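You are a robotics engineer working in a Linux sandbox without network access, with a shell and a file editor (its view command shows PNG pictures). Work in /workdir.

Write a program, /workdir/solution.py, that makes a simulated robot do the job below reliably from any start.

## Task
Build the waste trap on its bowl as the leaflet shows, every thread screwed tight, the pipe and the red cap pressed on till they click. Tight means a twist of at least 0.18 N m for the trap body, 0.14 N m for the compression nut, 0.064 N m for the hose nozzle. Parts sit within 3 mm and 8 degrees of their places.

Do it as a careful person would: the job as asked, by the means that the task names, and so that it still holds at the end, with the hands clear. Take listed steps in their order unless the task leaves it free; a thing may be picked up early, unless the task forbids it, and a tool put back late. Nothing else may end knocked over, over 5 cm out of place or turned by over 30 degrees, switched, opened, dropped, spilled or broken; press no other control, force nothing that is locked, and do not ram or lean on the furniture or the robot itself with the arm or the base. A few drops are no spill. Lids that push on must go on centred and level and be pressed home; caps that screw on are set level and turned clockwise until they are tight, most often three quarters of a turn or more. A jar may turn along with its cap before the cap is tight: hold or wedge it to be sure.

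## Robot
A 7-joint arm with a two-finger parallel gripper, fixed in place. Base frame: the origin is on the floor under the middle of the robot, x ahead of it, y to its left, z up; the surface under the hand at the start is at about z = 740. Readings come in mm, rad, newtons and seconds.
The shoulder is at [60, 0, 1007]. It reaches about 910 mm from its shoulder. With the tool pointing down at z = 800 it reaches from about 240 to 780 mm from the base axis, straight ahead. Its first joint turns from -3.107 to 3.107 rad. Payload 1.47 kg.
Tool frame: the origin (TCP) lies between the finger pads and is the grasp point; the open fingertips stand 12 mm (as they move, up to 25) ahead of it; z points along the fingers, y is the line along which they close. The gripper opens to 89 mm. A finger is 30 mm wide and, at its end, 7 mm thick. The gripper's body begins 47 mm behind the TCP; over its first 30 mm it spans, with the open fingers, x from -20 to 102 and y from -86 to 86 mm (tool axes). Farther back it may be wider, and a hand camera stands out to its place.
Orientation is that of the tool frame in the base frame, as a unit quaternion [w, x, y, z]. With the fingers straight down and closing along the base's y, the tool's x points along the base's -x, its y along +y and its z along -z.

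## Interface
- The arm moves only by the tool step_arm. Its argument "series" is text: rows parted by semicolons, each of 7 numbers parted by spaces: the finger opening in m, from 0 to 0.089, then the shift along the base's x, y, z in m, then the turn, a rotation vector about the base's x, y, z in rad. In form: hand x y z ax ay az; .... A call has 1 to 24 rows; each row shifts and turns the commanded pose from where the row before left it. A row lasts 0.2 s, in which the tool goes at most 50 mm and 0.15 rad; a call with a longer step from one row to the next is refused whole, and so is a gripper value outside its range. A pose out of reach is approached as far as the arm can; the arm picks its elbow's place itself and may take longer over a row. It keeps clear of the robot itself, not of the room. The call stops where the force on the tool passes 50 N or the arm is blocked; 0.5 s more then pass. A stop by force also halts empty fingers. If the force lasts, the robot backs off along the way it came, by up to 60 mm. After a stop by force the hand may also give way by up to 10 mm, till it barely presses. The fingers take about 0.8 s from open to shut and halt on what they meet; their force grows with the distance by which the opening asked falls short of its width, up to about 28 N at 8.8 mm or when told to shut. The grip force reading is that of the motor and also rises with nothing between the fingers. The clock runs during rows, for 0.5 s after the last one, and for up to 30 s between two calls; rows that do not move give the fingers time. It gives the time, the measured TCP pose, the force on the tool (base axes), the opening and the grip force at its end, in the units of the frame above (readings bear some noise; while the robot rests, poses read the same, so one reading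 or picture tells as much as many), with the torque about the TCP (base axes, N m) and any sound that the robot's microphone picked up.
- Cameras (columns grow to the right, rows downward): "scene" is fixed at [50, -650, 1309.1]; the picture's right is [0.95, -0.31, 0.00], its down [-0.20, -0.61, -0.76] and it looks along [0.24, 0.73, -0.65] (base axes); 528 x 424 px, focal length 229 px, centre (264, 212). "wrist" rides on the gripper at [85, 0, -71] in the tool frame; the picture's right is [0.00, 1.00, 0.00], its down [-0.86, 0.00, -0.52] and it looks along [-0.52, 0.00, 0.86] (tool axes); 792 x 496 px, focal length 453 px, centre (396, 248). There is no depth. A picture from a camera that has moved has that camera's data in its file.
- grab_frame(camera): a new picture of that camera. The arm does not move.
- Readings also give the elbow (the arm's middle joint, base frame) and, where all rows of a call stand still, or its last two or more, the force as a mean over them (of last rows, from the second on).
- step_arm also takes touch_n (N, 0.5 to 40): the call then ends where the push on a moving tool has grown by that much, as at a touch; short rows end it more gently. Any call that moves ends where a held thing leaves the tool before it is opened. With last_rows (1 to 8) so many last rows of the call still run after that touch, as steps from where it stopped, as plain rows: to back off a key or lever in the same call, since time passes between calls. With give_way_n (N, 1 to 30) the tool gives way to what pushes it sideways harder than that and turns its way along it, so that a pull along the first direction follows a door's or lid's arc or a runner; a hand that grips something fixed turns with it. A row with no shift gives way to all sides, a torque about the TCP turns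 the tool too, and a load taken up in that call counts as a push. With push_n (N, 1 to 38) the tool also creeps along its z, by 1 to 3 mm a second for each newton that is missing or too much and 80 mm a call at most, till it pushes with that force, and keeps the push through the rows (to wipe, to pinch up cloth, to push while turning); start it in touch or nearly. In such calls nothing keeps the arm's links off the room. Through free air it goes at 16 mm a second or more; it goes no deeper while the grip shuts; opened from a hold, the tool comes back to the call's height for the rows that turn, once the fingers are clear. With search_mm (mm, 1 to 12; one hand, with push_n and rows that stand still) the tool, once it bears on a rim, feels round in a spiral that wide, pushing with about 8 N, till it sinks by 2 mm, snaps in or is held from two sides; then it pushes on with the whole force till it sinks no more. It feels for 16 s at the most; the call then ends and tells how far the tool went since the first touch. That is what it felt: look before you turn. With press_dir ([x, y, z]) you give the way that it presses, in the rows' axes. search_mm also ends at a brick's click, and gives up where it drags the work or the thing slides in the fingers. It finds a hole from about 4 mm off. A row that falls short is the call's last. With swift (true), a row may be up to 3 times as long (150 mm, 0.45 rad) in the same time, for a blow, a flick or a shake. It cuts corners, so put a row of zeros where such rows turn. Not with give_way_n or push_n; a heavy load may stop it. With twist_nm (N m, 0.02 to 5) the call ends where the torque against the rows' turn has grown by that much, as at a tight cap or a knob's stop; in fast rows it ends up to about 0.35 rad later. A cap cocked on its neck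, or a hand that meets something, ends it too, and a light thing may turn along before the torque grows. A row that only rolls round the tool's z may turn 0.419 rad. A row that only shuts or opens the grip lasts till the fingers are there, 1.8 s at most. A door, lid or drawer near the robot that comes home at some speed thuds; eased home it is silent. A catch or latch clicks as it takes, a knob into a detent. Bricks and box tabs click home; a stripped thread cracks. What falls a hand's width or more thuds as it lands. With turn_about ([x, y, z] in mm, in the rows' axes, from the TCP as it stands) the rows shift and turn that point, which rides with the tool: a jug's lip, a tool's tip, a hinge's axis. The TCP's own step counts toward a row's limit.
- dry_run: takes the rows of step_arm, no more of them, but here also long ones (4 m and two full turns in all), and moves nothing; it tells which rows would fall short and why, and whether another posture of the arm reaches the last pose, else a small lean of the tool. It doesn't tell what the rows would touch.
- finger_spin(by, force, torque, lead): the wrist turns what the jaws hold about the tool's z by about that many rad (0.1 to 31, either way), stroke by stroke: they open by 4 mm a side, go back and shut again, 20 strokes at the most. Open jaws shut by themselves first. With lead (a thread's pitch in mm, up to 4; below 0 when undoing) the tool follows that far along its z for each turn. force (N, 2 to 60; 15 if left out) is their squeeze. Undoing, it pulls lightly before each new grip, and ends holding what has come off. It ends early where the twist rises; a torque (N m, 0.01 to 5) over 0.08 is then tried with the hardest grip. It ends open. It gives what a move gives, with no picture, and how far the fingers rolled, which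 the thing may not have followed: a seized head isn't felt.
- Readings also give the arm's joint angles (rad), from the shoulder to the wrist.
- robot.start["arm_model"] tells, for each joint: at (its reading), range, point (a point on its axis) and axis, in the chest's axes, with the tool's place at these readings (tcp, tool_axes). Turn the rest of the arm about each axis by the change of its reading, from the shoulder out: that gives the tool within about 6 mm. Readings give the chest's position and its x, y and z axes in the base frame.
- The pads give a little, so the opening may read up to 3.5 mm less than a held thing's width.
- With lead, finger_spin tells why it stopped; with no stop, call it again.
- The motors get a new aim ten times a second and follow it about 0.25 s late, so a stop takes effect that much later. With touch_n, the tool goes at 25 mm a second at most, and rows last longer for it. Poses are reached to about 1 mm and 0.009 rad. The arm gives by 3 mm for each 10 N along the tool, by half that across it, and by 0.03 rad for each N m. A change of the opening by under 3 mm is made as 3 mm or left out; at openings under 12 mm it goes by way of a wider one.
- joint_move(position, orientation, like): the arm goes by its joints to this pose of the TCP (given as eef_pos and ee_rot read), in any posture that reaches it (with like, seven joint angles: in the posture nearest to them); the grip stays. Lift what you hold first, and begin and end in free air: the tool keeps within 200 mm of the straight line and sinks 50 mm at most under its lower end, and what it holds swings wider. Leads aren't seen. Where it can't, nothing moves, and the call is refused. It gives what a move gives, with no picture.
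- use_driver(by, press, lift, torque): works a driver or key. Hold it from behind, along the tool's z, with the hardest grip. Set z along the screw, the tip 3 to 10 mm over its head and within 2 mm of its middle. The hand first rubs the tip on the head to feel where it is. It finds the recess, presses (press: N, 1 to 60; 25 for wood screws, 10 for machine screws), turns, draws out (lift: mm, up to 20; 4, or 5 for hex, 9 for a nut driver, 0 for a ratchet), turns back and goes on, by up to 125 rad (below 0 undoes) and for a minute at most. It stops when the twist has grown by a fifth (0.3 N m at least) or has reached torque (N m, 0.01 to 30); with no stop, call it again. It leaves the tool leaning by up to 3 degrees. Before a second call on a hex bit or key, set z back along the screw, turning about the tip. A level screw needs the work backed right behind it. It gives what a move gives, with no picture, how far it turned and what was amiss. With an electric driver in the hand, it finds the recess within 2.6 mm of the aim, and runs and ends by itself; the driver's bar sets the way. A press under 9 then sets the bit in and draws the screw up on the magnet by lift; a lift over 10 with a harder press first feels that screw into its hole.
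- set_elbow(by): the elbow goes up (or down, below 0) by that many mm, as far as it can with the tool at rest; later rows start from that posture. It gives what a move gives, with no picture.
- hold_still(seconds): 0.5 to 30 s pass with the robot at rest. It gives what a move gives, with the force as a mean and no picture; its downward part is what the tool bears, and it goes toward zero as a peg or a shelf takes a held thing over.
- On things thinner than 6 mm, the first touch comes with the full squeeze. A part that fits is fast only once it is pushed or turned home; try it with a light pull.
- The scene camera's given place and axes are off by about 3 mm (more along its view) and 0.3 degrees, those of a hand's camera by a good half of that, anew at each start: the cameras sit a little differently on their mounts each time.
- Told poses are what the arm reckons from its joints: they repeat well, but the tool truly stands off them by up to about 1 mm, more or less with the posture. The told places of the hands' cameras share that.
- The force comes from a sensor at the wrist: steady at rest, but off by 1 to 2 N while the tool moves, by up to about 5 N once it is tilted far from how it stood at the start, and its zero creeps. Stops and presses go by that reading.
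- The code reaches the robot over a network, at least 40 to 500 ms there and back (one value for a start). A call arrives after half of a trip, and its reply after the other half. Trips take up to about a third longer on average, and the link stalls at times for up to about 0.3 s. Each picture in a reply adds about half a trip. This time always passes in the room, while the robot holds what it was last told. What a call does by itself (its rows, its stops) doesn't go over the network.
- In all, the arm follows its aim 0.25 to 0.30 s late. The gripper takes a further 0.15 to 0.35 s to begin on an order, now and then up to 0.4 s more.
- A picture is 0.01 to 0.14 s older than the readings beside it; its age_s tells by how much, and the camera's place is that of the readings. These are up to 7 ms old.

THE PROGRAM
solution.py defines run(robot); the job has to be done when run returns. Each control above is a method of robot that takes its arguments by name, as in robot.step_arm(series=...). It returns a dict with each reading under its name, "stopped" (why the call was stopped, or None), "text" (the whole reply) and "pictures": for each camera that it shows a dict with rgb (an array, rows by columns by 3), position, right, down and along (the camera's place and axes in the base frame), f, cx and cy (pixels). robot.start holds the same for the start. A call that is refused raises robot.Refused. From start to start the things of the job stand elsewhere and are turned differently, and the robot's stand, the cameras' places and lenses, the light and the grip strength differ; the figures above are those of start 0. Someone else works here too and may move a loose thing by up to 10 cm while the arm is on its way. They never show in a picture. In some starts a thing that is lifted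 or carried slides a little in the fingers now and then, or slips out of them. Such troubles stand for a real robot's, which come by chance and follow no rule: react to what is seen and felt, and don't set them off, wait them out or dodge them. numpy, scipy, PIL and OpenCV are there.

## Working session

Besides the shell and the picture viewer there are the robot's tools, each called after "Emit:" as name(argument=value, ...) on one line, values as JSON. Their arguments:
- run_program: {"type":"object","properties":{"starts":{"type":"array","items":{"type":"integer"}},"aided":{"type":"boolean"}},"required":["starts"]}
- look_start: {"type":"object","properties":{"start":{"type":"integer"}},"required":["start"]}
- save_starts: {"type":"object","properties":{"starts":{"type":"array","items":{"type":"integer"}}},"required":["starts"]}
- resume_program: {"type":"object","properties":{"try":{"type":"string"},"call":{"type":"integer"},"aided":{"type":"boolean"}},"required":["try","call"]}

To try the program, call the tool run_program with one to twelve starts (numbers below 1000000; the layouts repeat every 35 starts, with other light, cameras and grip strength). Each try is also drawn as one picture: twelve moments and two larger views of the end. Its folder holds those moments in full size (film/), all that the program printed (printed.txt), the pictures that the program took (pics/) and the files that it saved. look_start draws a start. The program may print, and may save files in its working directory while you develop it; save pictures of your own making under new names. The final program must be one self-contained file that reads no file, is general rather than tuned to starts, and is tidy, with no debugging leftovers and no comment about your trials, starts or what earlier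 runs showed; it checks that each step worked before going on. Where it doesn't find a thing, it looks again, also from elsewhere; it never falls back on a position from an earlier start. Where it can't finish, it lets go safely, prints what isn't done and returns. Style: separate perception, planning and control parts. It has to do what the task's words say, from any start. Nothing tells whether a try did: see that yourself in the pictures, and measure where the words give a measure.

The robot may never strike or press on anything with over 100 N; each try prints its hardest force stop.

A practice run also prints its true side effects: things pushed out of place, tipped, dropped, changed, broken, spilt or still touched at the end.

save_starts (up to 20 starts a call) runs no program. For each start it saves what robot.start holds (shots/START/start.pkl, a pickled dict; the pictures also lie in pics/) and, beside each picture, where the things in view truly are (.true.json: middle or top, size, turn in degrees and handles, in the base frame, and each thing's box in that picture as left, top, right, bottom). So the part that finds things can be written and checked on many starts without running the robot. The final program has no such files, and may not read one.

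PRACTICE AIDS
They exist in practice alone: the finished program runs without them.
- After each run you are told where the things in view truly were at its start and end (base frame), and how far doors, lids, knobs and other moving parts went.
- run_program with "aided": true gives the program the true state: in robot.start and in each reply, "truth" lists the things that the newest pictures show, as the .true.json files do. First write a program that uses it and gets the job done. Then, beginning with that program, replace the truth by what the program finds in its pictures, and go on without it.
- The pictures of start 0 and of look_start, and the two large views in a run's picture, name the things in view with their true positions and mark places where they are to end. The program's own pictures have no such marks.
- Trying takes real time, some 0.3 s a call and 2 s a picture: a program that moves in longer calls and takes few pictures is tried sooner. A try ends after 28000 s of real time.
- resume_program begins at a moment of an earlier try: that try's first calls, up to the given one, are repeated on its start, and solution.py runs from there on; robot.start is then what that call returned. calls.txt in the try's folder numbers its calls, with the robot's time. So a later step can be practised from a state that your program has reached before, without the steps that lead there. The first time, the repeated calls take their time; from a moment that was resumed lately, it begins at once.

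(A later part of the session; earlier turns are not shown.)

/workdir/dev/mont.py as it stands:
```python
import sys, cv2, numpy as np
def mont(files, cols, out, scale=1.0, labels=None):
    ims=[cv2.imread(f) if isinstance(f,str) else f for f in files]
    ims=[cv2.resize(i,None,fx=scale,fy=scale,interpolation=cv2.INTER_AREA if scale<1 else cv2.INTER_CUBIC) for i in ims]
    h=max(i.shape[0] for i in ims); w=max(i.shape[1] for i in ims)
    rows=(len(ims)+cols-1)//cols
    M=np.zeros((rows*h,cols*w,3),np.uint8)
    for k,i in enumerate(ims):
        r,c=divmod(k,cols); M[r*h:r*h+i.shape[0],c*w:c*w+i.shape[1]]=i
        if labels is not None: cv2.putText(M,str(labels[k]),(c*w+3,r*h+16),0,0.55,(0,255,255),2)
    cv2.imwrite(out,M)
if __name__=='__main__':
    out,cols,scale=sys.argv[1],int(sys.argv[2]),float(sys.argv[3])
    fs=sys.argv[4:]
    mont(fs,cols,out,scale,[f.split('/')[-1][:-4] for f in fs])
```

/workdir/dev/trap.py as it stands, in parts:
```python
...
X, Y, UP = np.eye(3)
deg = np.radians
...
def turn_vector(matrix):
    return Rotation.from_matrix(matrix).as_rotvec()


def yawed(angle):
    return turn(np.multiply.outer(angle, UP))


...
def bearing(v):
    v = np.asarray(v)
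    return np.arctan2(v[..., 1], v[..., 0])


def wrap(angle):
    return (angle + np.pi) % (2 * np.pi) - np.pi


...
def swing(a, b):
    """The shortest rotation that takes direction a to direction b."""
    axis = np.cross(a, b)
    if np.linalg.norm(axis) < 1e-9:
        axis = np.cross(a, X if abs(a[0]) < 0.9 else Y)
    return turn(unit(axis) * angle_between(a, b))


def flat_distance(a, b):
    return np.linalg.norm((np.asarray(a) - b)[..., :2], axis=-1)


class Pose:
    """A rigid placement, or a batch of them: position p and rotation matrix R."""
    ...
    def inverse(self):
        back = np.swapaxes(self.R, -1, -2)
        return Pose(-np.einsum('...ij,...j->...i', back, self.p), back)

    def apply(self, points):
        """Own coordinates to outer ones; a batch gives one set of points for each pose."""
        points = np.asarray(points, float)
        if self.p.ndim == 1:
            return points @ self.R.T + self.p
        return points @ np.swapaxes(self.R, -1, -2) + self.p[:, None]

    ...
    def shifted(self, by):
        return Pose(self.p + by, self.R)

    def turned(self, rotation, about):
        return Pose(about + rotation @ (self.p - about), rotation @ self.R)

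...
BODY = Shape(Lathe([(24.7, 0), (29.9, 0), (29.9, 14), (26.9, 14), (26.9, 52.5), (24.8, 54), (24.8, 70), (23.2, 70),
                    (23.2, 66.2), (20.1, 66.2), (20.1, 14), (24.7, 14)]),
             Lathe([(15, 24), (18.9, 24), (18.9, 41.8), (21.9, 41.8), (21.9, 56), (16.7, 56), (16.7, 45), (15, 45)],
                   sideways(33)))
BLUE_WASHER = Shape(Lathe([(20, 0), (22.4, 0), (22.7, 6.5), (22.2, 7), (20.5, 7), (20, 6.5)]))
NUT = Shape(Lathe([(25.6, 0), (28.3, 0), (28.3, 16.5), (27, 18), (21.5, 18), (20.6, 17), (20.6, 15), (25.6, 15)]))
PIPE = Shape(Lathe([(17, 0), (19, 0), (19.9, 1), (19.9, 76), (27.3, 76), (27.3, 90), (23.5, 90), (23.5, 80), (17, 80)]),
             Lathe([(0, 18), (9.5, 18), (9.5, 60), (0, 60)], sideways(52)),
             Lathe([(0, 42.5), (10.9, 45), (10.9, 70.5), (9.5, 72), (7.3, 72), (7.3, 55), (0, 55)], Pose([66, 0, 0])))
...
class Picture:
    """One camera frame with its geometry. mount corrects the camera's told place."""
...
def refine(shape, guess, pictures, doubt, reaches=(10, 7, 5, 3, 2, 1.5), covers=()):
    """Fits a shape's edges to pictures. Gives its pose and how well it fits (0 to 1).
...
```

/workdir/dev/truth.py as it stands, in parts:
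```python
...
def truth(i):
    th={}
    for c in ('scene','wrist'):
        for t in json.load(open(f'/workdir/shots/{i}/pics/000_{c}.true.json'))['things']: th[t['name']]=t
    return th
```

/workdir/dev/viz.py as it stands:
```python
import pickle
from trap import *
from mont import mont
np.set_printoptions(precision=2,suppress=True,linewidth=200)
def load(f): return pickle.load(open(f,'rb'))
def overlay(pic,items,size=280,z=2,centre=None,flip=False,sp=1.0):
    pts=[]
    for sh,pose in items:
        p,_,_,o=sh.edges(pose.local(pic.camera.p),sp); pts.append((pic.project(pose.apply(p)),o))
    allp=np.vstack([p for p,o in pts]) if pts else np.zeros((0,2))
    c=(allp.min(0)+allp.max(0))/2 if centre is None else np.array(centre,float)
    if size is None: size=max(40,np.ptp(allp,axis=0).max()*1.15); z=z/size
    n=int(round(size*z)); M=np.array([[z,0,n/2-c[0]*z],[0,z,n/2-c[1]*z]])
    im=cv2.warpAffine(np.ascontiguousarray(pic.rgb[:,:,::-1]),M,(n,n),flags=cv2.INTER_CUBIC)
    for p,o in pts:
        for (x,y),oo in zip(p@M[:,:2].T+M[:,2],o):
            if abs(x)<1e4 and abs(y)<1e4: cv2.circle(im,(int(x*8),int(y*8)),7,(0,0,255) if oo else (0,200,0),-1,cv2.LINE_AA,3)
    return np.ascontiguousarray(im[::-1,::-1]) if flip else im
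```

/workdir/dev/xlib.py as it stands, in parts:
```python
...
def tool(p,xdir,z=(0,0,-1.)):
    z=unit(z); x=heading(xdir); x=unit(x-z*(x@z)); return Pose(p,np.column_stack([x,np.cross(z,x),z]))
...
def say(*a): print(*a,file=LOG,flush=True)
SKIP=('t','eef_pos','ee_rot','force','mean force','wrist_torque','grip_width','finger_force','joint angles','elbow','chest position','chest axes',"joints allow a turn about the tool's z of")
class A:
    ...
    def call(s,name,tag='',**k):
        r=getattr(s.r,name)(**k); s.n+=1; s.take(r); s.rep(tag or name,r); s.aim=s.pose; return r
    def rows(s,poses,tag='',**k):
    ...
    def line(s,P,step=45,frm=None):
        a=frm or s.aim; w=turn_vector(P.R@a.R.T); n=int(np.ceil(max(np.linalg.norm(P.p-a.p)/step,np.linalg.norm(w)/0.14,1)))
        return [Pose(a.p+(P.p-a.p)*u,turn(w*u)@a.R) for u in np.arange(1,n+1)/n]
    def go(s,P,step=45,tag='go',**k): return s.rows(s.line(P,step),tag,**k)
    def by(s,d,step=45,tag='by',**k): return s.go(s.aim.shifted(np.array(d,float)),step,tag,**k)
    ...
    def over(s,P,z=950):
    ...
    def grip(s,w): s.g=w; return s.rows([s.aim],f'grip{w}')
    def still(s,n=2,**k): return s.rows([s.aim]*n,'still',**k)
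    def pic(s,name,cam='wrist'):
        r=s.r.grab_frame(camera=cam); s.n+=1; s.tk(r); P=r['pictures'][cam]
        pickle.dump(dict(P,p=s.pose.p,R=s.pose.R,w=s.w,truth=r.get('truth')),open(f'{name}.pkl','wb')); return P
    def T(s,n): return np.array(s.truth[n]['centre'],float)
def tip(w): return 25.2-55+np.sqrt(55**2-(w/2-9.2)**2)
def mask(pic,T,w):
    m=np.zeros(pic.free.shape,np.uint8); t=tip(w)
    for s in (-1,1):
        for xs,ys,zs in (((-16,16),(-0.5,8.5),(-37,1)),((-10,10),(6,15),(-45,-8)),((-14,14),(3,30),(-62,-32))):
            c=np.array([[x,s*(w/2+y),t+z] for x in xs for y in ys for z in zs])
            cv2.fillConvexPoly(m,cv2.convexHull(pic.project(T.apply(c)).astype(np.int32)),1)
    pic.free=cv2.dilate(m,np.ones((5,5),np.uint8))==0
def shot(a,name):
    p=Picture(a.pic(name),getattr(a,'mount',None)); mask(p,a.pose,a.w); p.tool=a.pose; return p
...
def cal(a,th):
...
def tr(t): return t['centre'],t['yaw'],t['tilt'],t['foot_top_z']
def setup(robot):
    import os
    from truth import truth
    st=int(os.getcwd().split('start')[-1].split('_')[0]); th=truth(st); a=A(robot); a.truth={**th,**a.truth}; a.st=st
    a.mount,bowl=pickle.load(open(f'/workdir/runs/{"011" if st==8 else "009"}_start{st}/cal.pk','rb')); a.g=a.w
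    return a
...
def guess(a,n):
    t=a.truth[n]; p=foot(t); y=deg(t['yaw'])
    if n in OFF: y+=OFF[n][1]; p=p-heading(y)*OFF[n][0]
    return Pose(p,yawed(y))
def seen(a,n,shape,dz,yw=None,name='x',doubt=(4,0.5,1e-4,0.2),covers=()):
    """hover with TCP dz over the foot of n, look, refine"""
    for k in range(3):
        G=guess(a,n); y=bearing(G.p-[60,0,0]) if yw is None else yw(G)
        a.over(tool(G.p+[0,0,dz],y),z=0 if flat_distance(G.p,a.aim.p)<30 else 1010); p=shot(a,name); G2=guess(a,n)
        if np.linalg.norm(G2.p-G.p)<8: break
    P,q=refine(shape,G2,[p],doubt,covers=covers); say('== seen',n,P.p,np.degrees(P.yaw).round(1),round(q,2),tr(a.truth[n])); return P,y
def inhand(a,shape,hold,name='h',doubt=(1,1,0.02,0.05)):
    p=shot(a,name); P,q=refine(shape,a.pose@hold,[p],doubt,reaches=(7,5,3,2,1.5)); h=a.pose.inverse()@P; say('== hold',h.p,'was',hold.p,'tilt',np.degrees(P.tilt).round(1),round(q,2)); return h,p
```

View /workdir/out/a.png

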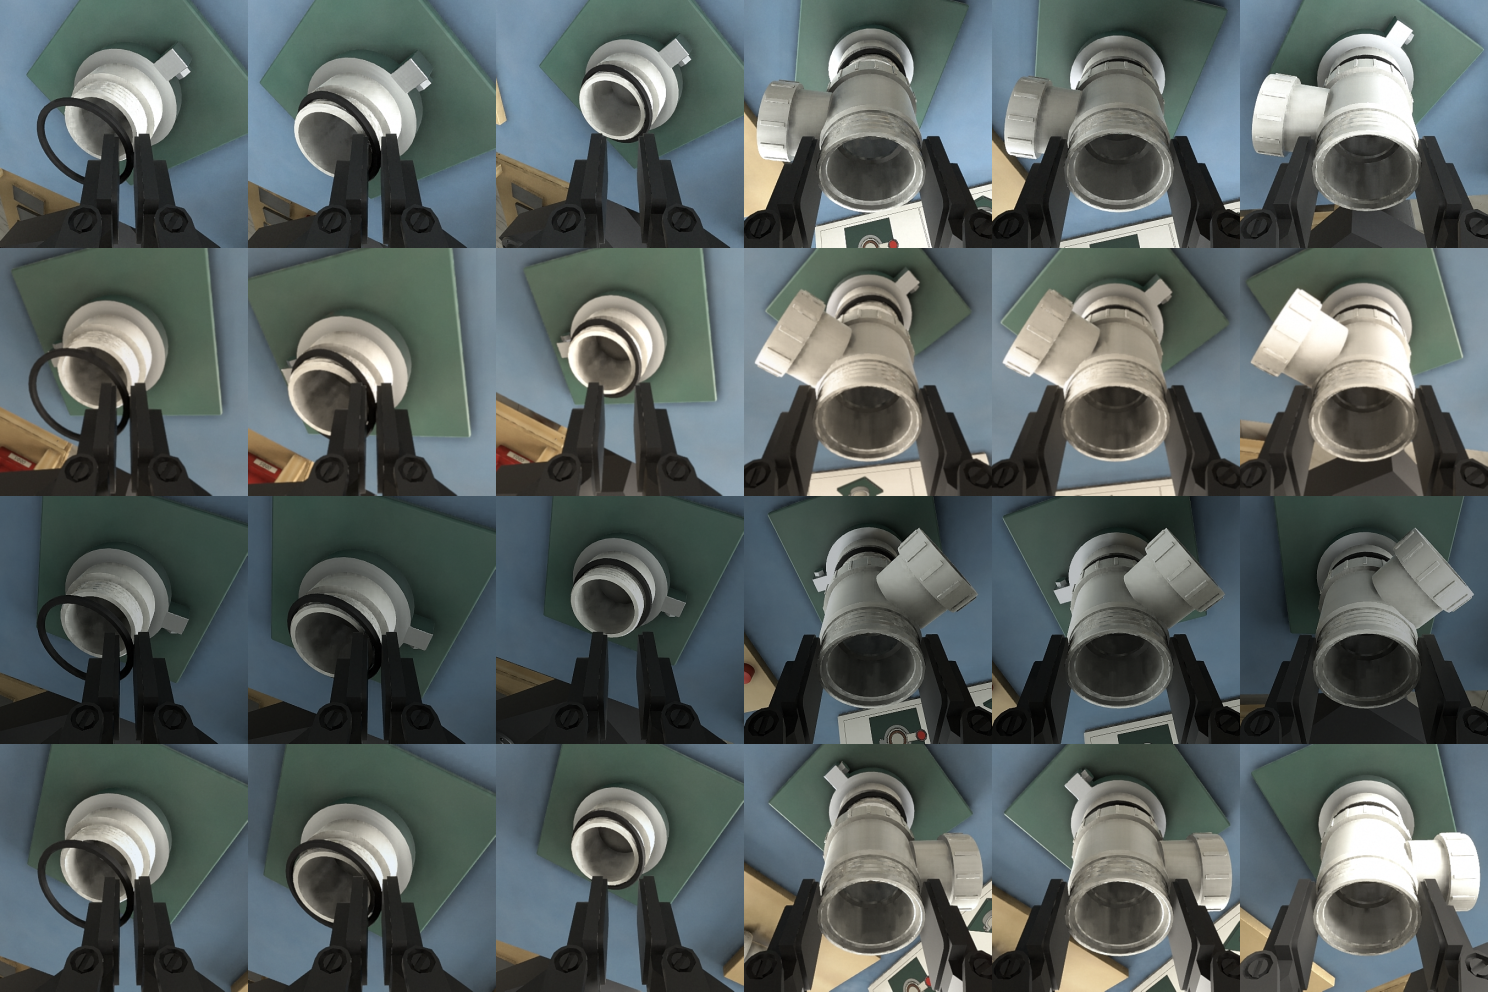

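```bash
cd /workdir/dev; cat > /tmp/t.py <<'EOF'
import sys; sys.path.insert(0,'/workdir/dev')
from viz import *
import os; os.chdir('/tmp')
from xlib import mask,guess,tr
ims=[]
class Z: pass
for s in (8,14):
  mount,_=load(f'/workdir/runs/{"011" if s==8 else "009"}_start{s}/cal.pk')
  for j in 'b0 b1 b2 b6'.split():
    d=load(f'/workdir/runs/015_start{s}/{j}.pkl'); p=Picture(d,mount); T=Pose(d['p'],d['R']); mask(p,T,d['w'])
    a=Z(); a.truth={t['name']:t for t in d['truth']}; G=guess(a,'trap body')
    P,q=refine(BODY,G,[p],(2,2,0.05,0.05)); h=T.inverse()@P; print(s,j,tr(a.truth['trap body']),h.p,np.degrees(turn_vector(swing(-UP,h.axis))),round(q,2),d['w'])
    ims.append(overlay(p,[(BODY,P)],None,390,sp=2))
mont(ims,4,'/workdir/out/a.png')
EOF
python3 /tmp/t.py; cat /workdir/runs/015_start8/calls.txt | tail -4 | cut -c1-150
cd /workdir; cat > solution.py <<'EOF'
import sys; sys.path.insert(0,'/workdir/dev')
from xlib import *
def run(robot):
    a=setup(robot); n='trap body'
    for k in range(4):
        r=a.call('finger_spin',by=12,force=30,torque=0.25,lead=3); a.g=a.w; shot(a,f'c{k}')
        say('== spin',a.pose.p,a.q[6],a.f,r['wrist_torque'],r['stopped'],tr(a.truth[n]),tr(a.truth['trap bowl stand'])[:2],tr(a.truth['sealing ring']))
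        if r['stopped']: break
EOF
```

```text
8 b0 ([298.0, 614.0, 807.0], 60.0, 0, [772.0, 842.0]) [-0.47  0.3  79.36] [-0.08 -0.38  0.  ] 0.45 49.6
8 b1 ([360.0, 340.0, 861.0], -168.0, 0, [826.0, 896.0]) [ 1.86 -0.54 79.02] [ 0.15 -0.29  0.  ] 0.57 49.6
8 b2 ([360.0, 341.0, 835.0], -170.0, 2, [799.0, 871.0]) [ 1.37 -0.91 79.23] [-0.06 -0.79  0.  ] 0.47 49.3
8 b6 ([352.0, 366.0, 832.0], 29.0, 0, [797.0, 867.0]) [ 2.28  0.4  78.9 ] [0.11 0.93 0.  ] 0.38 49.3
14 b0 ([259.0, 550.0, 807.0], -63.0, 0, [772.0, 842.0]) [ 0.65  0.04 78.84] [-0.02 -0.02  0.  ] 0.59 49.6
14 b1 ([286.0, 330.0, 861.0], 70.0, 0, [825.0, 896.0]) [ 2.93 -0.45 79.13] [0.07 0.1  0.  ] 0.55 49.6
14 b2 ([288.0, 331.0, 834.0], 69.0, 0, [799.0, 869.0]) [ 3.31 -1.12 79.14] [0.69 0.2  0.  ] 0.56 49.6
14 b6 ([314.0, 326.0, 832.0], -90.0, 0, [797.0, 867.0]) [ 0.97  0.13 78.53] [0.28 0.39 0.  ] 0.57 49.6
45 55.1 s step_arm
46 55.3 s grab_frame
47 56.8 s step_arm
48 57.0 s grab_frame
```

View /workdir/out/a.png

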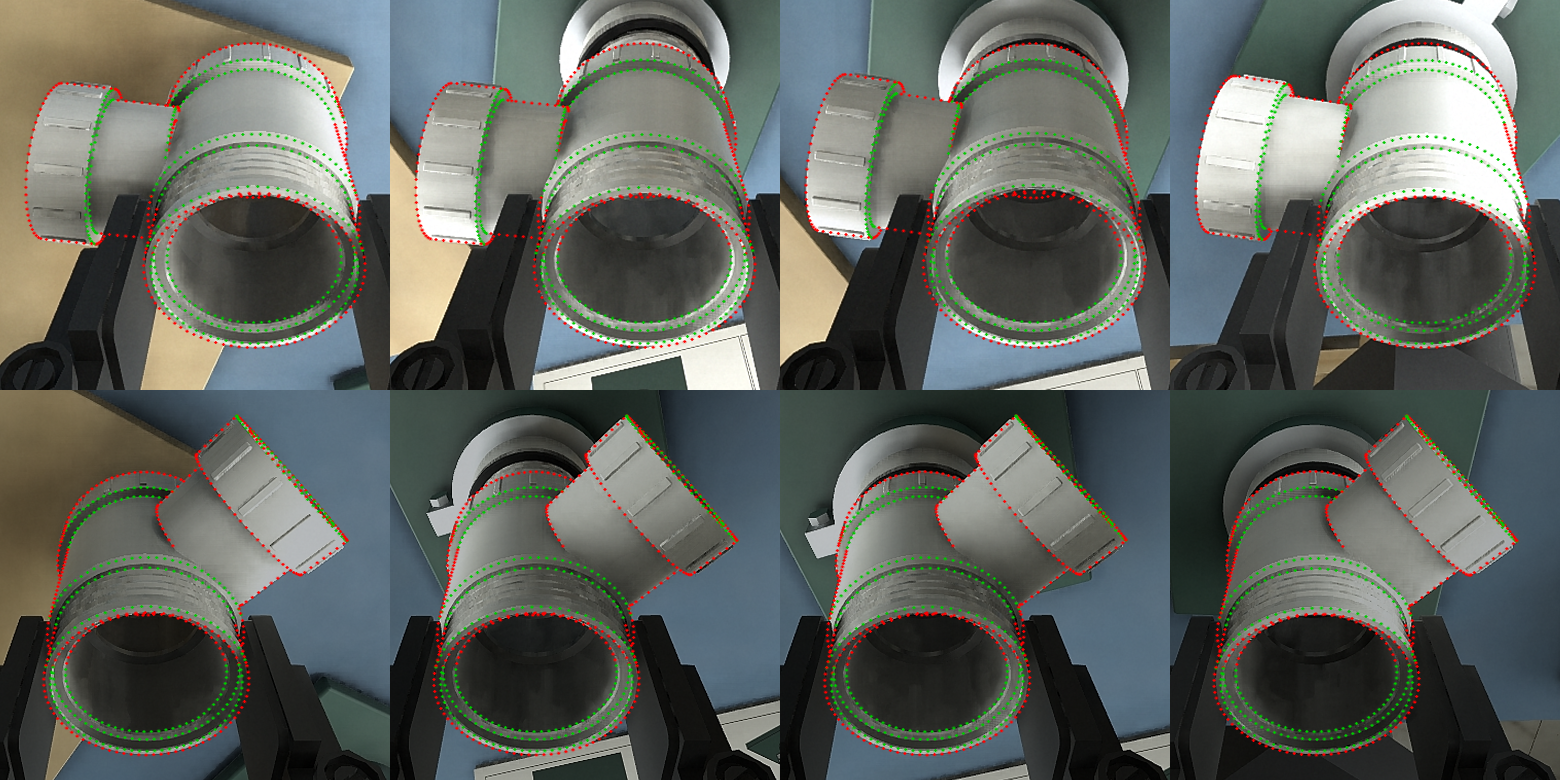

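Emit:
resume_program(try="015_start8", call=48, aided=true)

```text
start 8: the program ran to its end; ended at 137 s after 4 calls; force stops 0; side effects: none; picture: runs/016_start8/film.png
truly, at the start (base frame, mm): trap bowl stand middle [358.0, 354.0, 770.0], turned 7.0 degrees; sealing ring middle [162.0, 489.0, 768.0], turned -41.0 degrees; compression washer middle [87.0, 555.0, 769.0], turned -41.0 degrees; flat washer middle [520.0, 72.0, 768.0], turned -49.0 degrees; trap body middle [298.0, 614.0, 787.0], turned 60.0 degrees; compression nut middle [121.0, 666.0, 761.0], turned -167.0 degrees; inlet pipe middle [587.0, 200.0, 797.0], turned -49.0 degrees; hose nozzle middle [609.0, 84.0, 769.0], turned -46.0 degrees; blanking cap middle [553.0, 325.0, 758.0], turned -112.0 degrees; trap leaflet middle [567.0, 585.0, 873.0], turned -49.0 degrees; inlet parts board middle [533.0, 164.0, 759.0], turned -49.0 degrees
truly, at the end (base frame, mm): trap bowl stand middle [358.0, 354.0, 770.0], turned 6.0 degrees; compression washer middle [87.0, 555.0, 769.0], turned -41.0 degrees; flat washer middle [520.0, 72.0, 768.0], turned -49.0 degrees; trap body middle [358.0, 341.0, 825.0], turned -180.0 degrees; compression nut middle [121.0, 666.0, 761.0], turned -167.0 degrees; inlet parts board middle [533.0, 164.0, 759.0], turned -49.0 degrees; trap leaflet middle [567.0, 585.0, 873.0], turned -49.0 degrees; trap parts board middle [171.0, 575.0, 754.0], turned -41.0 degrees
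```

```bash
cd /workdir; cat runs/016_start8/log.txt | cut -c1-420
```

```text
#1 finger_spin t=110.4 p=[358.3 354.2 871.5] dp=[ 0.5 -2.2 -4.2] dR=[-0.14  0.28 32.23] F=[-0.15 -0.1  -0.03] T=[-0.03, -0.02, 0.03] w=73.4 ff=0.0 ['fingers rolled: 12.008', 'strokes: 5']
== spin [358.3 354.2 871.5] 1.737 [-0.15 -0.1  -0.03] [-0.03, -0.02, 0.03] None ([369.0, 361.0, 826.0], -59.0, 0, [791.0, 861.0]) ([358.0, 354.0, 770.0], 7.0) ([358.0, 354.0, 788.0], -67.0, 0, [786.0, 790.0])
#3 finger_spin t=136.3 p=[358.1 354.3 869.9] dp=[-0.2  0.1 -1.6] dR=[  0.61   0.65 118.99] F=[-0.13 -0.09  0.19] T=[0.03, -0.01, 0.01] w=72.8 ff=0.0 ['fingers rolled: 1.798', 'strokes: 3', 'stopped: the twist at the wrist rose to the torque asked for']
== spin [358.1 354.3 869.9] -0.316 [-0.13 -0.09  0.19] [0.03, -0.01, 0.01] the twist at the wrist rose to the torque asked for ([358.0, 341.0, 825.0], -180.0, 0, [790.0, 860.0]) ([358.0, 354.0, 770.0], 6.0) ([359.0, 354.0, 788.0], -68.0, 0, [786.0, 790.0])
```

Emit:
resume_program(try="015_start14", call=48, aided=true)

```text
start 14: the program ran to its end; ended at 137 s after 4 calls; force stops 0; side effects: none; picture: runs/017_start14/film.png
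truly, at the start (base frame, mm): trap bowl stand middle [301.0, 327.0, 770.0], turned -49.0 degrees; sealing ring middle [97.0, 448.0, 768.0], turned -47.0 degrees; compression washer middle [29.0, 522.0, 769.0], turned -47.0 degrees; flat washer middle [484.0, 37.0, 768.0], turned -50.0 degrees; trap body middle [260.0, 550.0, 787.0], turned -63.0 degrees; compression nut middle [98.0, 666.0, 761.0], turned 159.0 degrees; inlet pipe middle [554.0, 163.0, 797.0], turned -50.0 degrees; hose nozzle middle [484.0, 140.0, 769.0], turned -63.0 degrees; blanking cap middle [489.0, 242.0, 758.0], turned -71.0 degrees; trap parts board middle [115.0, 533.0, 754.0], turned -47.0 degrees; trap leaflet middle [470.0, 602.0, 873.0], turned -48.0 degrees; inlet parts board middle [499.0, 128.0, 759.0], turned -50.0 degrees
truly, at the end (base frame, mm): trap bowl stand middle [301.0, 326.0, 770.0], turned -49.0 degrees; sealing ring middle [302.0, 327.0, 788.0], turned -80.0 degrees; compression washer middle [29.0, 522.0, 769.0], turned -47.0 degrees; flat washer middle [484.0, 37.0, 768.0], turned -50.0 degrees; trap body middle [288.0, 330.0, 825.0], turned 73.0 degrees; compression nut middle [98.0, 666.0, 761.0], turned 159.0 degrees; inlet pipe middle [554.0, 163.0, 797.0], turned -50.0 degrees; hose nozzle middle [484.0, 140.0, 769.0], turned -63.0 degrees; blanking cap middle [489.0, 242.0, 758.0], turned -71.0 degrees; trap parts board middle [115.0, 533.0, 754.0], turned -47.0 degrees; inlet parts board middle [499.0, 128.0, 759.0], turned -50.0 degrees; trap leaflet middle [470.0, 602.0, 873.0], turned -48.0 degrees
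```

Emit:
resume_program(try="015_start12", call=48, aided=true)

```text
start 12: the program ran to its end; ended at 149 s after 4 calls; force stops 0; side effects: none; picture: runs/018_start12/film.png
truly, at the start (base frame, mm): trap bowl stand middle [254.0, 420.0, 770.0], turned 170.0 degrees; sealing ring middle [36.0, 578.0, 768.0], turned -59.0 degrees; compression washer middle [-14.0, 664.0, 769.0], turned -59.0 degrees; flat washer middle [544.0, 102.0, 768.0], turned -41.0 degrees; trap body middle [218.0, 630.0, 787.0], turned 39.0 degrees; compression nut middle [114.0, 630.0, 761.0], turned 102.0 degrees; inlet pipe middle [594.0, 237.0, 797.0], turned -41.0 degrees; hose nozzle middle [527.0, 184.0, 769.0], turned 75.0 degrees; blanking cap middle [497.0, 309.0, 758.0], turned -144.0 degrees; trap parts board middle [71.0, 657.0, 754.0], turned -59.0 degrees
truly, at the end (base frame, mm): trap bowl stand middle [253.0, 419.0, 770.0], turned 170.0 degrees; compression washer middle [-14.0, 664.0, 769.0], turned -59.0 degrees; flat washer middle [544.0, 102.0, 768.0], turned -41.0 degrees; trap body middle [252.0, 406.0, 825.0], turned 176.0 degrees; compression nut middle [114.0, 630.0, 761.0], turned 102.0 degrees; inlet pipe middle [594.0, 237.0, 797.0], turned -41.0 degrees; hose nozzle middle [527.0, 184.0, 769.0], turned 75.0 degrees; blanking cap middle [497.0, 309.0, 758.0], turned -144.0 degrees; trap parts board middle [71.0, 657.0, 754.0], turned -59.0 degrees; trap leaflet middle [550.0, 602.0, 873.0], turned -44.0 degrees; inlet parts board middle [545.0, 194.0, 759.0], turned -41.0 degrees
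```

```bash
cd /workdir; cat runs/017_start14/log.txt runs/018_start12/log.txt | cut -c1-420; ls runs/016_start8/film; ls runs/00[4-6]*/*.png | head -30
```

```text
#1 finger_spin t=109.2 p=[300.5 327.2 870.3] dp=[-0.4 -1.6 -4.8] dR=[ 0.08  0.07 31.73] F=[-0.53 -0.34  0.11] T=[0.03, -0.02, 0.01] w=73.5 ff=0.0 ['fingers rolled: 12.008', 'strokes: 5']
== spin [300.5 327.2 870.3] 1.658 [-0.53 -0.34  0.11] [0.03, -0.02, 0.01] None ([301.0, 313.0, 826.0], -178.0, 0, [791.0, 861.0]) ([301.0, 326.0, 770.0], -49.0) ([302.0, 327.0, 788.0], -80.0, 0, [786.0, 790.0])
#3 finger_spin t=136.6 p=[301.  327.  869.8] dp=[ 0.5 -0.2 -0.5] dR=[  0.26   0.44 106.98] F=[-0.22 -0.15  0.15] T=[0.02, -0.04, 0.01] w=73.5 ff=0.1 ['fingers rolled: 2.182', 'strokes: 3', 'stopped: the twist at the wrist rose to the torque asked for']
== spin [301.  327.  869.8] -0.195 [-0.22 -0.15  0.15] [0.02, -0.04, 0.01] the twist at the wrist rose to the torque asked for ([288.0, 330.0, 825.0], 73.0, 0, [790.0, 860.0]) ([301.0, 326.0, 770.0], -49.0) ([302.0, 327.0, 788.0], -80.0, 0, [786.0, 790.0])
#1 finger_spin t=121.4 p=[253.5 419.1 870.5] dp=[ 0.4 -1.3 -4.9] dR=[ 0.3  -1.03 32.94] F=[-0.19  0.06  0.05] T=[-0.03, -0.02, 0.0] w=73.9 ff=0.2 ['fingers rolled: 12.008', 'strokes: 5']
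== spin [253.5 419.1 870.5] 1.726 [-0.19  0.06  0.05] [-0.03, -0.02, 0.0] None ([266.0, 424.0, 826.0], -69.0, 0, [791.0, 861.0]) ([254.0, 420.0, 770.0], 170.0) ([254.0, 420.0, 788.0], -79.0, 0, [786.0, 790.0])
#3 finger_spin t=148.1 p=[253.1 419.4 869.6] dp=[-0.4  0.3 -0.9] dR=[ -0.75  -1.63 122.12] F=[-0.25  0.17  0.06] T=[-0.02, -0.03, 0.0] w=74.4 ff=0.0 ['fingers rolled: 1.763', 'strokes: 3', 'stopped: the twist at the wrist rose to the torque asked for']
== spin [253.1 419.4 869.6] -0.396 [-0.25  0.17  0.06] [-0.02, -0.03, 0.0] the twist at the wrist rose to the torque asked for ([252.0, 406.0, 825.0], 176.0, 0, [790.0, 860.0]) ([253.0, 419.0, 770.0], 170.0) ([254.0, 419.0, 788.0], -79.0, 0, [786.0, 790.0])
00_0s.png
01_6s.png
02_12s.png
03_23s.png
04_29s.png
05_35s.png
06_40s.png
07_47s.png
08_52s.png
09_110s.png
10_136s.png
11_137s.png
runs/004_start8/film.png
runs/005_start8/film.png
runs/006_start8/film.png
```

```bash
cd /workdir; cat > solution.py <<'EOF'
import sys; sys.path.insert(0,'/workdir/dev')
from xlib import *
def run(robot):
    a=setup(robot); n='trap body'
    a.go(a.aim.turned(yawed(deg(100)),a.aim.p)); a.grip(0); a.pic('x'); y0=a.truth[n]['yaw']; tot=0
    for d in [40,40,10]+[4]*22:
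        tot+=d; P=a.aim.turned(yawed(-deg(d)),a.aim.p).shifted([0,0,-3*d/360]); r=a.rows(a.line(P)+[P]*2); a.pic('x')
        say('==',tot,round(np.degrees(a.pose.yaw),1),a.f,r['wrist_torque'],tr(a.truth[n])[1],a.truth['trap bowl stand']['yaw'],[l for l in r['text'].split('\n') if l.split(':')[0] not in SKIP])
    a.grip(70); a.pic('x'); say('==',tr(a.truth[n]),a.truth['trap bowl stand']['yaw'])
EOF
```

```text
(no output)
```

Emit:
resume_program(try="017_start14", call=50, aided=true)

```text
start 14: the program ran to its end; ended at 154 s after 55 calls; force stops 0; side effects: none; picture: runs/019_start14/film.png
truly, at the start (base frame, mm): trap bowl stand middle [301.0, 327.0, 770.0], turned -49.0 degrees; sealing ring middle [97.0, 448.0, 768.0], turned -47.0 degrees; compression washer middle [29.0, 522.0, 769.0], turned -47.0 degrees; flat washer middle [484.0, 37.0, 768.0], turned -50.0 degrees; trap body middle [260.0, 550.0, 787.0], turned -63.0 degrees; compression nut middle [98.0, 666.0, 761.0], turned 159.0 degrees; inlet pipe middle [554.0, 163.0, 797.0], turned -50.0 degrees; hose nozzle middle [484.0, 140.0, 769.0], turned -63.0 degrees; blanking cap middle [489.0, 242.0, 758.0], turned -71.0 degrees; trap parts board middle [115.0, 533.0, 754.0], turned -47.0 degrees; trap leaflet middle [470.0, 602.0, 873.0], turned -48.0 degrees; inlet parts board middle [499.0, 128.0, 759.0], turned -50.0 degrees
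truly, at the end (base frame, mm): trap bowl stand middle [300.0, 326.0, 770.0], turned -51.0 degrees; compression washer middle [29.0, 522.0, 769.0], turned -47.0 degrees; flat washer middle [484.0, 37.0, 768.0], turned -50.0 degrees; trap body middle [289.0, 332.0, 825.0], turned 65.0 degrees; compression nut middle [98.0, 666.0, 761.0], turned 159.0 degrees; inlet pipe middle [554.0, 163.0, 797.0], turned -50.0 degrees; hose nozzle middle [484.0, 140.0, 769.0], turned -63.0 degrees; blanking cap middle [489.0, 242.0, 758.0], turned -71.0 degrees; trap parts board middle [115.0, 533.0, 754.0], turned -47.0 degrees; inlet parts board middle [499.0, 128.0, 759.0], turned -50.0 degrees; trap leaflet middle [470.0, 602.0, 873.0], turned -48.0 degrees
```

```bash
cd /workdir; tail -6 runs/017_start14/calls.txt; grep == runs/019_start14/log.txt | cut -c1-200
```

```text
47 56.2 s step_arm
48 56.3 s grab_frame
49 109.2 s finger_spin
50 109.4 s grab_frame
51 136.6 s finger_spin
52 136.7 s grab_frame
== 40 15.9 [ 2.17 -0.97  0.22] [0.06, 0.07, -0.01] 142.0 -49.0 []
== 80 -24.1 [ 1.88 -2.23  2.01] [-0.07, -0.02, 0.02] 102.0 -49.0 []
== 90 -34.2 [ 2.52 -1.33  0.39] [-0.03, 0.09, 0.03] 92.0 -49.0 []
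== 94 -38.2 [ 1.26 -3.48  0.74] [-0.07, 0.02, 0.04] 88.0 -49.0 []
== 98 -42.1 [ 1.1  -3.29  1.22] [0.09, -0.02, 0.02] 84.0 -49.0 []
== 102 -46.2 [ 1.09 -3.31  1.56] [-0.18, 0.13, 0.03] 80.0 -49.0 []
== 106 -50.2 [ 1.41 -3.28  1.7 ] [0.39, -0.4, -0.01] 76.0 -49.0 []
== 110 -54.0 [ 1.63 -3.46  1.51] [0.17, -0.17, 0.0] 72.0 -49.0 []
== 114 -57.6 [ 1.8  -3.78  0.91] [-0.08, 0.05, 0.36] 69.0 -49.0 []
== 118 -61.2 [ 0.14 -1.12  0.74] [-0.23, 0.29, 0.47] 68.0 -49.0 []
== 122 -65.3 [-1.63  1.35  0.66] [0.06, 0.06, 0.51] 68.0 -49.0 []
== 126 -69.3 [-0.11 -1.08  0.82] [0.16, -0.27, 0.33] 68.0 -49.0 []
== 130 -72.9 [-0.64  1.89  0.35] [0.05, -0.06, 0.59] 67.0 -49.0 []
== 134 -77.0 [-0.74 -1.27  0.86] [0.01, -0.08, 0.7] 67.0 -49.0 []
== 138 -81.2 [-0.32 -0.74  0.39] [0.0, 0.02, 0.6] 67.0 -49.0 []
== 142 -85.2 [0.07 0.15 0.26] [-0.01, 0.01, 0.36] 67.0 -49.0 []
== 146 -89.2 [0.27 0.61 0.43] [-0.07, -0.02, 0.41] 67.0 -49.0 []
== 150 -93.2 [0.77 1.5  0.27] [0.01, 0.07, 0.42] 67.0 -49.0 []
== 154 -97.5 [ 0.13 -0.81  0.88] [0.0, 0.17, 0.25] 67.0 -49.0 []
== 158 -100.7 [0.99 0.78 0.2 ] [-0.18, -0.31, 0.62] 67.0 -49.0 []
== 162 -104.8 [ 0.3  -0.87  0.6 ] [-0.14, -0.25, 0.49] 65.0 -50.0 []
== 166 -108.8 [1.08 1.21 0.1 ] [0.02, 0.07, 0.7] 65.0 -51.0 []
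== 170 -112.8 [ 0.27 -0.69  0.74] [0.01, 0.07, 0.63] 65.0 -51.0 []
== 174 -117.3 [0.67 0.18 0.22] [0.19, 0.25, 0.45] 65.0 -51.0 []
== 178 -121.2 [-0.06 -0.06  0.7 ] [0.06, 0.15, 0.45] 65.0 -51.0 []
== ([289.0, 332.0, 825.0], 65.0, 0, [790.0, 860.0]) -51.0
```

```bash
cd /workdir; cat >> dev/xlib.py <<'EOF'
def extra(r): return [l for l in r['text'].split('\n') if l.split(':')[0] not in SKIP]
def pick(a,n,shape,top,tipz,w,yw=None,cmd=0):
    a.g=w+14; P,y=seen(a,n,shape,top+45,yw,doubt=(4,0.5,0.05 if 'pipe' in n else 1e-4,0.2))
    T=tool(P.apply([0,0,tipz+tip(w)]),y,-P.axis); a.go(T,step=12); a.still(1); a.grip(cmd); hold=a.pose.inverse()@P; say('== grip',a.w,a.f); a.by([0,0,30],step=10)
    return inhand(a,shape,hold,n[-4:]+'0',(2,1,0.03,0.1))[0]
def put(a,n,shape,hold,tn,tshape,off,R,gap=20):
    for k in range(3):
        B=guess(a,tn); G=Pose(B.apply(off)+[0,0,gap],R(B))@hold.inverse(); a.over(G,z=0 if flat_distance(G.p,a.aim.p)<30 else 1030)
        hold,p=inhand(a,shape,hold,n[-4:]+'1',(3,1,0.03,0.15))
        if np.linalg.norm(guess(a,tn).p-B.p)<5: break
    B,q=refine(tshape,guess(a,tn),[p],(3,0.7,0.005,0.05),covers=[(shape,a.pose@hold)]); say('== target',B.p,np.degrees(B.yaw).round(1),round(q,2),guess(a,tn).p,np.degrees(guess(a,tn).yaw))
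    P=a.pose@hold; G=Pose(B.apply(off)+[0,0,4],swing(P.axis,UP)@P.R if n!='inlet pipe' else R(B)); a.go(G@hold.inverse(),step=5); a.still(1); return hold,B
def facing(a,hold,dy=0): return lambda B: (lambda R: swing(R[:,2],UP)@R)(tool(B.p,bearing(B.p-[60,0,0])+deg(dy)).R@hold.R)
def screw(a,n,w,twist,step,strokes=6):
    tot=0
    for k in range(strokes):
        room=2.95-a.q[6]; m=int(room/step); y0=a.pose.yaw; q0=a.q[6]
        r=a.rows([a.aim.turned(yawed(-step*i),a.aim.p).shifted([0,0,-3*step*i/6.283]) for i in range(1,m+1)],'turn',twist_nm=twist); tot+=a.q[6]-q0; a.pic('x')
        say('== turn',np.degrees(tot).round(0),a.pose.p,a.f,r['wrist_torque'],extra(r),tr(a.truth[n]))
        if r['stopped']: return
        a.grip(w+9); a.rows([a.aim.turned(yawed(0.4*i),a.aim.p) for i in range(1,int((a.q[6]+2.9)/0.4)+1)]); a.grip(0)
EOF
cat > solution.py <<'EOF'
import sys; sys.path.insert(0,'/workdir/dev')
from xlib import *
def down(a,n,hold,B,d,force,name,step=1.5):
    r=a.by([0,0,-d],step=step,touch_n=force); shot(a,name); say('== down',n,(a.pose@hold).p-B.p,a.f,extra(r),tr(a.truth[n]))
def leave(a,n,w,name):
    a.grip(w+12); a.by([0,0,40]); shot(a,name); say('== left',n,tr(a.truth[n]),'call',a.n)
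def run(robot):
    a=setup(robot); a.by([0,0,60]); a.pic('x')
    n='compression washer'; hold=pick(a,n,BLUE_WASHER,7,2.5,45.3,cmd=41); hold,B=put(a,n,BLUE_WASHER,hold,'trap body',BODY,[0,0,70],facing(a,hold))
    down(a,n,hold,B,12,3,'w2'); leave(a,n,45,'w3')
    n='compression nut'; hold=pick(a,n,NUT,18,3,56.6); hold,B=put(a,n,NUT,hold,'trap body',BODY,[0,0,73],facing(a,hold,150))
    down(a,n,hold,B,16,6,'n2'); screw(a,n,56.6,0.2,0.25); leave(a,n,57,'n3')
    n='inlet pipe'; lug=guess(a,'trap bowl stand').yaw
    hold=pick(a,n,PIPE,90,77,54.6,yw=lambda G:G.yaw+np.pi*np.round(wrap(bearing(G.p)-G.yaw)/np.pi)); hold,B=put(a,n,PIPE,hold,'trap body',BODY,[0,0,77],lambda B:yawed(lug+np.pi))
    down(a,n,hold,B,45,5,'p2',2)
    for f in (10,20,35): down(a,n,hold,B,30,f,f'p{f}',2)
    leave(a,n,55,'p3')
EOF
```

```text
(no output)
```

Emit:
resume_program(try="018_start12", call=52, aided=true)

```text
start 12: the program ran to its end; ended at 287 s after 76 calls; force stops 0; side effects: none; picture: runs/020_start12/film.png
truly, at the start (base frame, mm): trap bowl stand middle [254.0, 420.0, 770.0], turned 170.0 degrees; sealing ring middle [36.0, 578.0, 768.0], turned -59.0 degrees; compression washer middle [-14.0, 664.0, 769.0], turned -59.0 degrees; flat washer middle [544.0, 102.0, 768.0], turned -41.0 degrees; trap body middle [218.0, 630.0, 787.0], turned 39.0 degrees; compression nut middle [114.0, 630.0, 761.0], turned 102.0 degrees; inlet pipe middle [594.0, 237.0, 797.0], turned -41.0 degrees; hose nozzle middle [527.0, 184.0, 769.0], turned 75.0 degrees; blanking cap middle [497.0, 309.0, 758.0], turned -144.0 degrees; trap parts board middle [71.0, 657.0, 754.0], turned -59.0 degrees
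truly, at the end (base frame, mm): trap bowl stand middle [253.0, 419.0, 770.0], turned 169.0 degrees; compression washer middle [-14.0, 664.0, 769.0], turned -60.0 degrees; trap body middle [252.0, 406.0, 825.0], turned 175.0 degrees; compression nut middle [253.0, 419.0, 858.0], turned -122.0 degrees; inlet pipe middle [278.0, 414.0, 875.0], turned 170.0 degrees; blanking cap middle [497.0, 309.0, 758.0], turned -144.0 degrees; trap parts board middle [71.0, 656.0, 754.0], turned -59.0 degrees; trap leaflet middle [550.0, 602.0, 873.0], turned -44.0 degrees; inlet parts board middle [545.0, 194.0, 759.0], turned -41.0 degrees
```

```bash
cd /workdir; grep == runs/020_start12/log.txt | sed 's/; the commanded pose is now the measured one//; s/the force on the tool changed by as much as was asked/touch/' | cut -c1-260; cd dev; python3 -c "
from viz import *
import os
ims=[]
for j in 'sher1 w2 w3 _nut1 n2 n3 pipe1 p2 p35 p3'.replace('_',' ',0).split():
    f=f'../runs/020_start12/{j.replace(chr(95),chr(32))}.pkl'
    ims.append(np.ascontiguousarray(load(f)['rgb'][0:496,148:644,::-1]) if os.path.exists(f) else np.zeros((400,400,3),np.uint8))
mont(ims,5,'../out/a.png',0.6)
"
```

```text
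== seen compression washer [-14. 664. 766.] -59.0 0.0 ([-14.0, 664.0, 769.0], -59.0, 0, [766.0, 773.0])
== grip 42.5 [-0.12  0.06  0.23]
== hold [ 1.25 -0.13 24.25] was [ 0.96  0.38 24.9 ] tilt 1.7 0.08
== hold [ 1.55 -0.12 24.29] was [ 1.25 -0.13 24.25] tilt 0.3 0.08
== target [253.99 420.16 791.6 ] -92.8 0.29 [252.91 418.97 790.  ] -94.00000000000001
== down compression washer [-0.14 -0.01 68.05] [-0.4 -0.5  0.7] ["stopped in row 7: touch; the commanded pose now lies on the row's line, as far along as the tool got"] ([-14.0, 664.0, 769.0], -60.0, 0, [766.0, 773.0])
== left compression washer ([-14.0, 664.0, 769.0], -60.0, 0, [766.0, 773.0]) call 18
== seen compression nut [113.79 631.13 752.53] 103.0 0.45 ([113.0, 630.0, 761.0], 103.0, 0, [752.0, 770.0])
== grip 55.7 [-0.22 -0.08  0.17]
== hold [-0.38  0.46 25.16] was [ 0.08 -0.09 24.57] tilt 1.1 0.37
== hold [-2.71  0.13 25.58] was [-0.38  0.46 25.16] tilt 1.5 0.3
== target [253.69 419.82 789.52] -93.8 0.51 [252.91 418.97 790.  ] -94.00000000000001
== down compression nut [ 0.42  0.21 68.01] [-0.3  0.   0.4] ["stopped in row 8: touch; the commanded pose now lies on the row's line, as far along as the tool got"] ([253.0, 419.0, 867.0], -128.0, 0, [858.0, 876.0])
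== turn 317.0 [253.2 418.7 880.5] [ 2.3  2.1 -0.4] [-0.03, -0.08, 0.03] [] ([253.0, 419.0, 864.0], -84.0, 0, [855.0, 873.0])
== turn 633.0 [253.2 419.  879.1] [2.1 2.8 0.7] [0.01, -0.02, 0.03] [] ([253.0, 419.0, 862.0], -39.0, 0, [852.0, 871.0])
== turn 950.0 [253.4 418.6 876.4] [2.2 1.9 0.3] [-0.03, -0.06, 0.03] [] ([253.0, 419.0, 859.0], 6.0, 0, [850.0, 868.0])
== turn 1077.0 [253.2 418.4 875.1] [-0.3 -1.5  0.4] [-0.06, 0.1, -0.22] ['stopped in row 11: the torque grew by the amount asked'] ([253.0, 419.0, 858.0], -122.0, 0, [849.0, 867.0])
== left compression nut ([253.0, 419.0, 858.0], -122.0, 0, [849.0, 867.0]) call 52
== seen inlet pipe [613.74 220.75 750.07] 139.1 0.21 ([594.0, 237.0, 797.0], -41.0, 3, [749.0, 844.0])
== grip 54.8 [-0.33  0.12  0.42]
== hold [ 1.51  0.1  98.58] was [ 0.86  0.73 99.49] tilt 2.0 0.19
== hold [ 1.77  1.89 97.71] was [ 1.51  0.1  98.58] tilt 1.9 0.39
== target [253.63 419.17 789.93] -95.5 0.37 [253.13 418.95 790.  ] -95.0
== down inlet pipe [-0.59  1.97 74.84] [ 0.  -0.5  0.3] ["stopped in row 6: touch; the commanded pose now lies on the row's line, as far along as the tool got"] ([277.0, 416.0, 911.0], 170.0, 1, [865.0, 956.0])
== down inlet pipe [ 0.43  1.87 74.24] [ 0.  -0.4  0.8] ["stopped in row 5: touch; the commanded pose now lies on the row's line, as far along as the tool got"] ([277.0, 416.0, 910.0], 170.0, 1, [863.0, 956.0])
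== down inlet pipe [-0.99  1.47 44.34] [ 0.2 -0.6  0. ] [] ([277.0, 415.0, 881.0], 170.0, 1, [835.0, 926.0])
== down inlet pipe [ 0.93  1.43 24.25] [ -2.1 -10.8  18.4] ['heard: snap'] ([278.0, 415.0, 875.0], 170.0, 0, [829.0, 920.0])
== left inlet pipe ([278.0, 414.0, 875.0], 170.0, 0, [830.0, 920.0]) call 76
```

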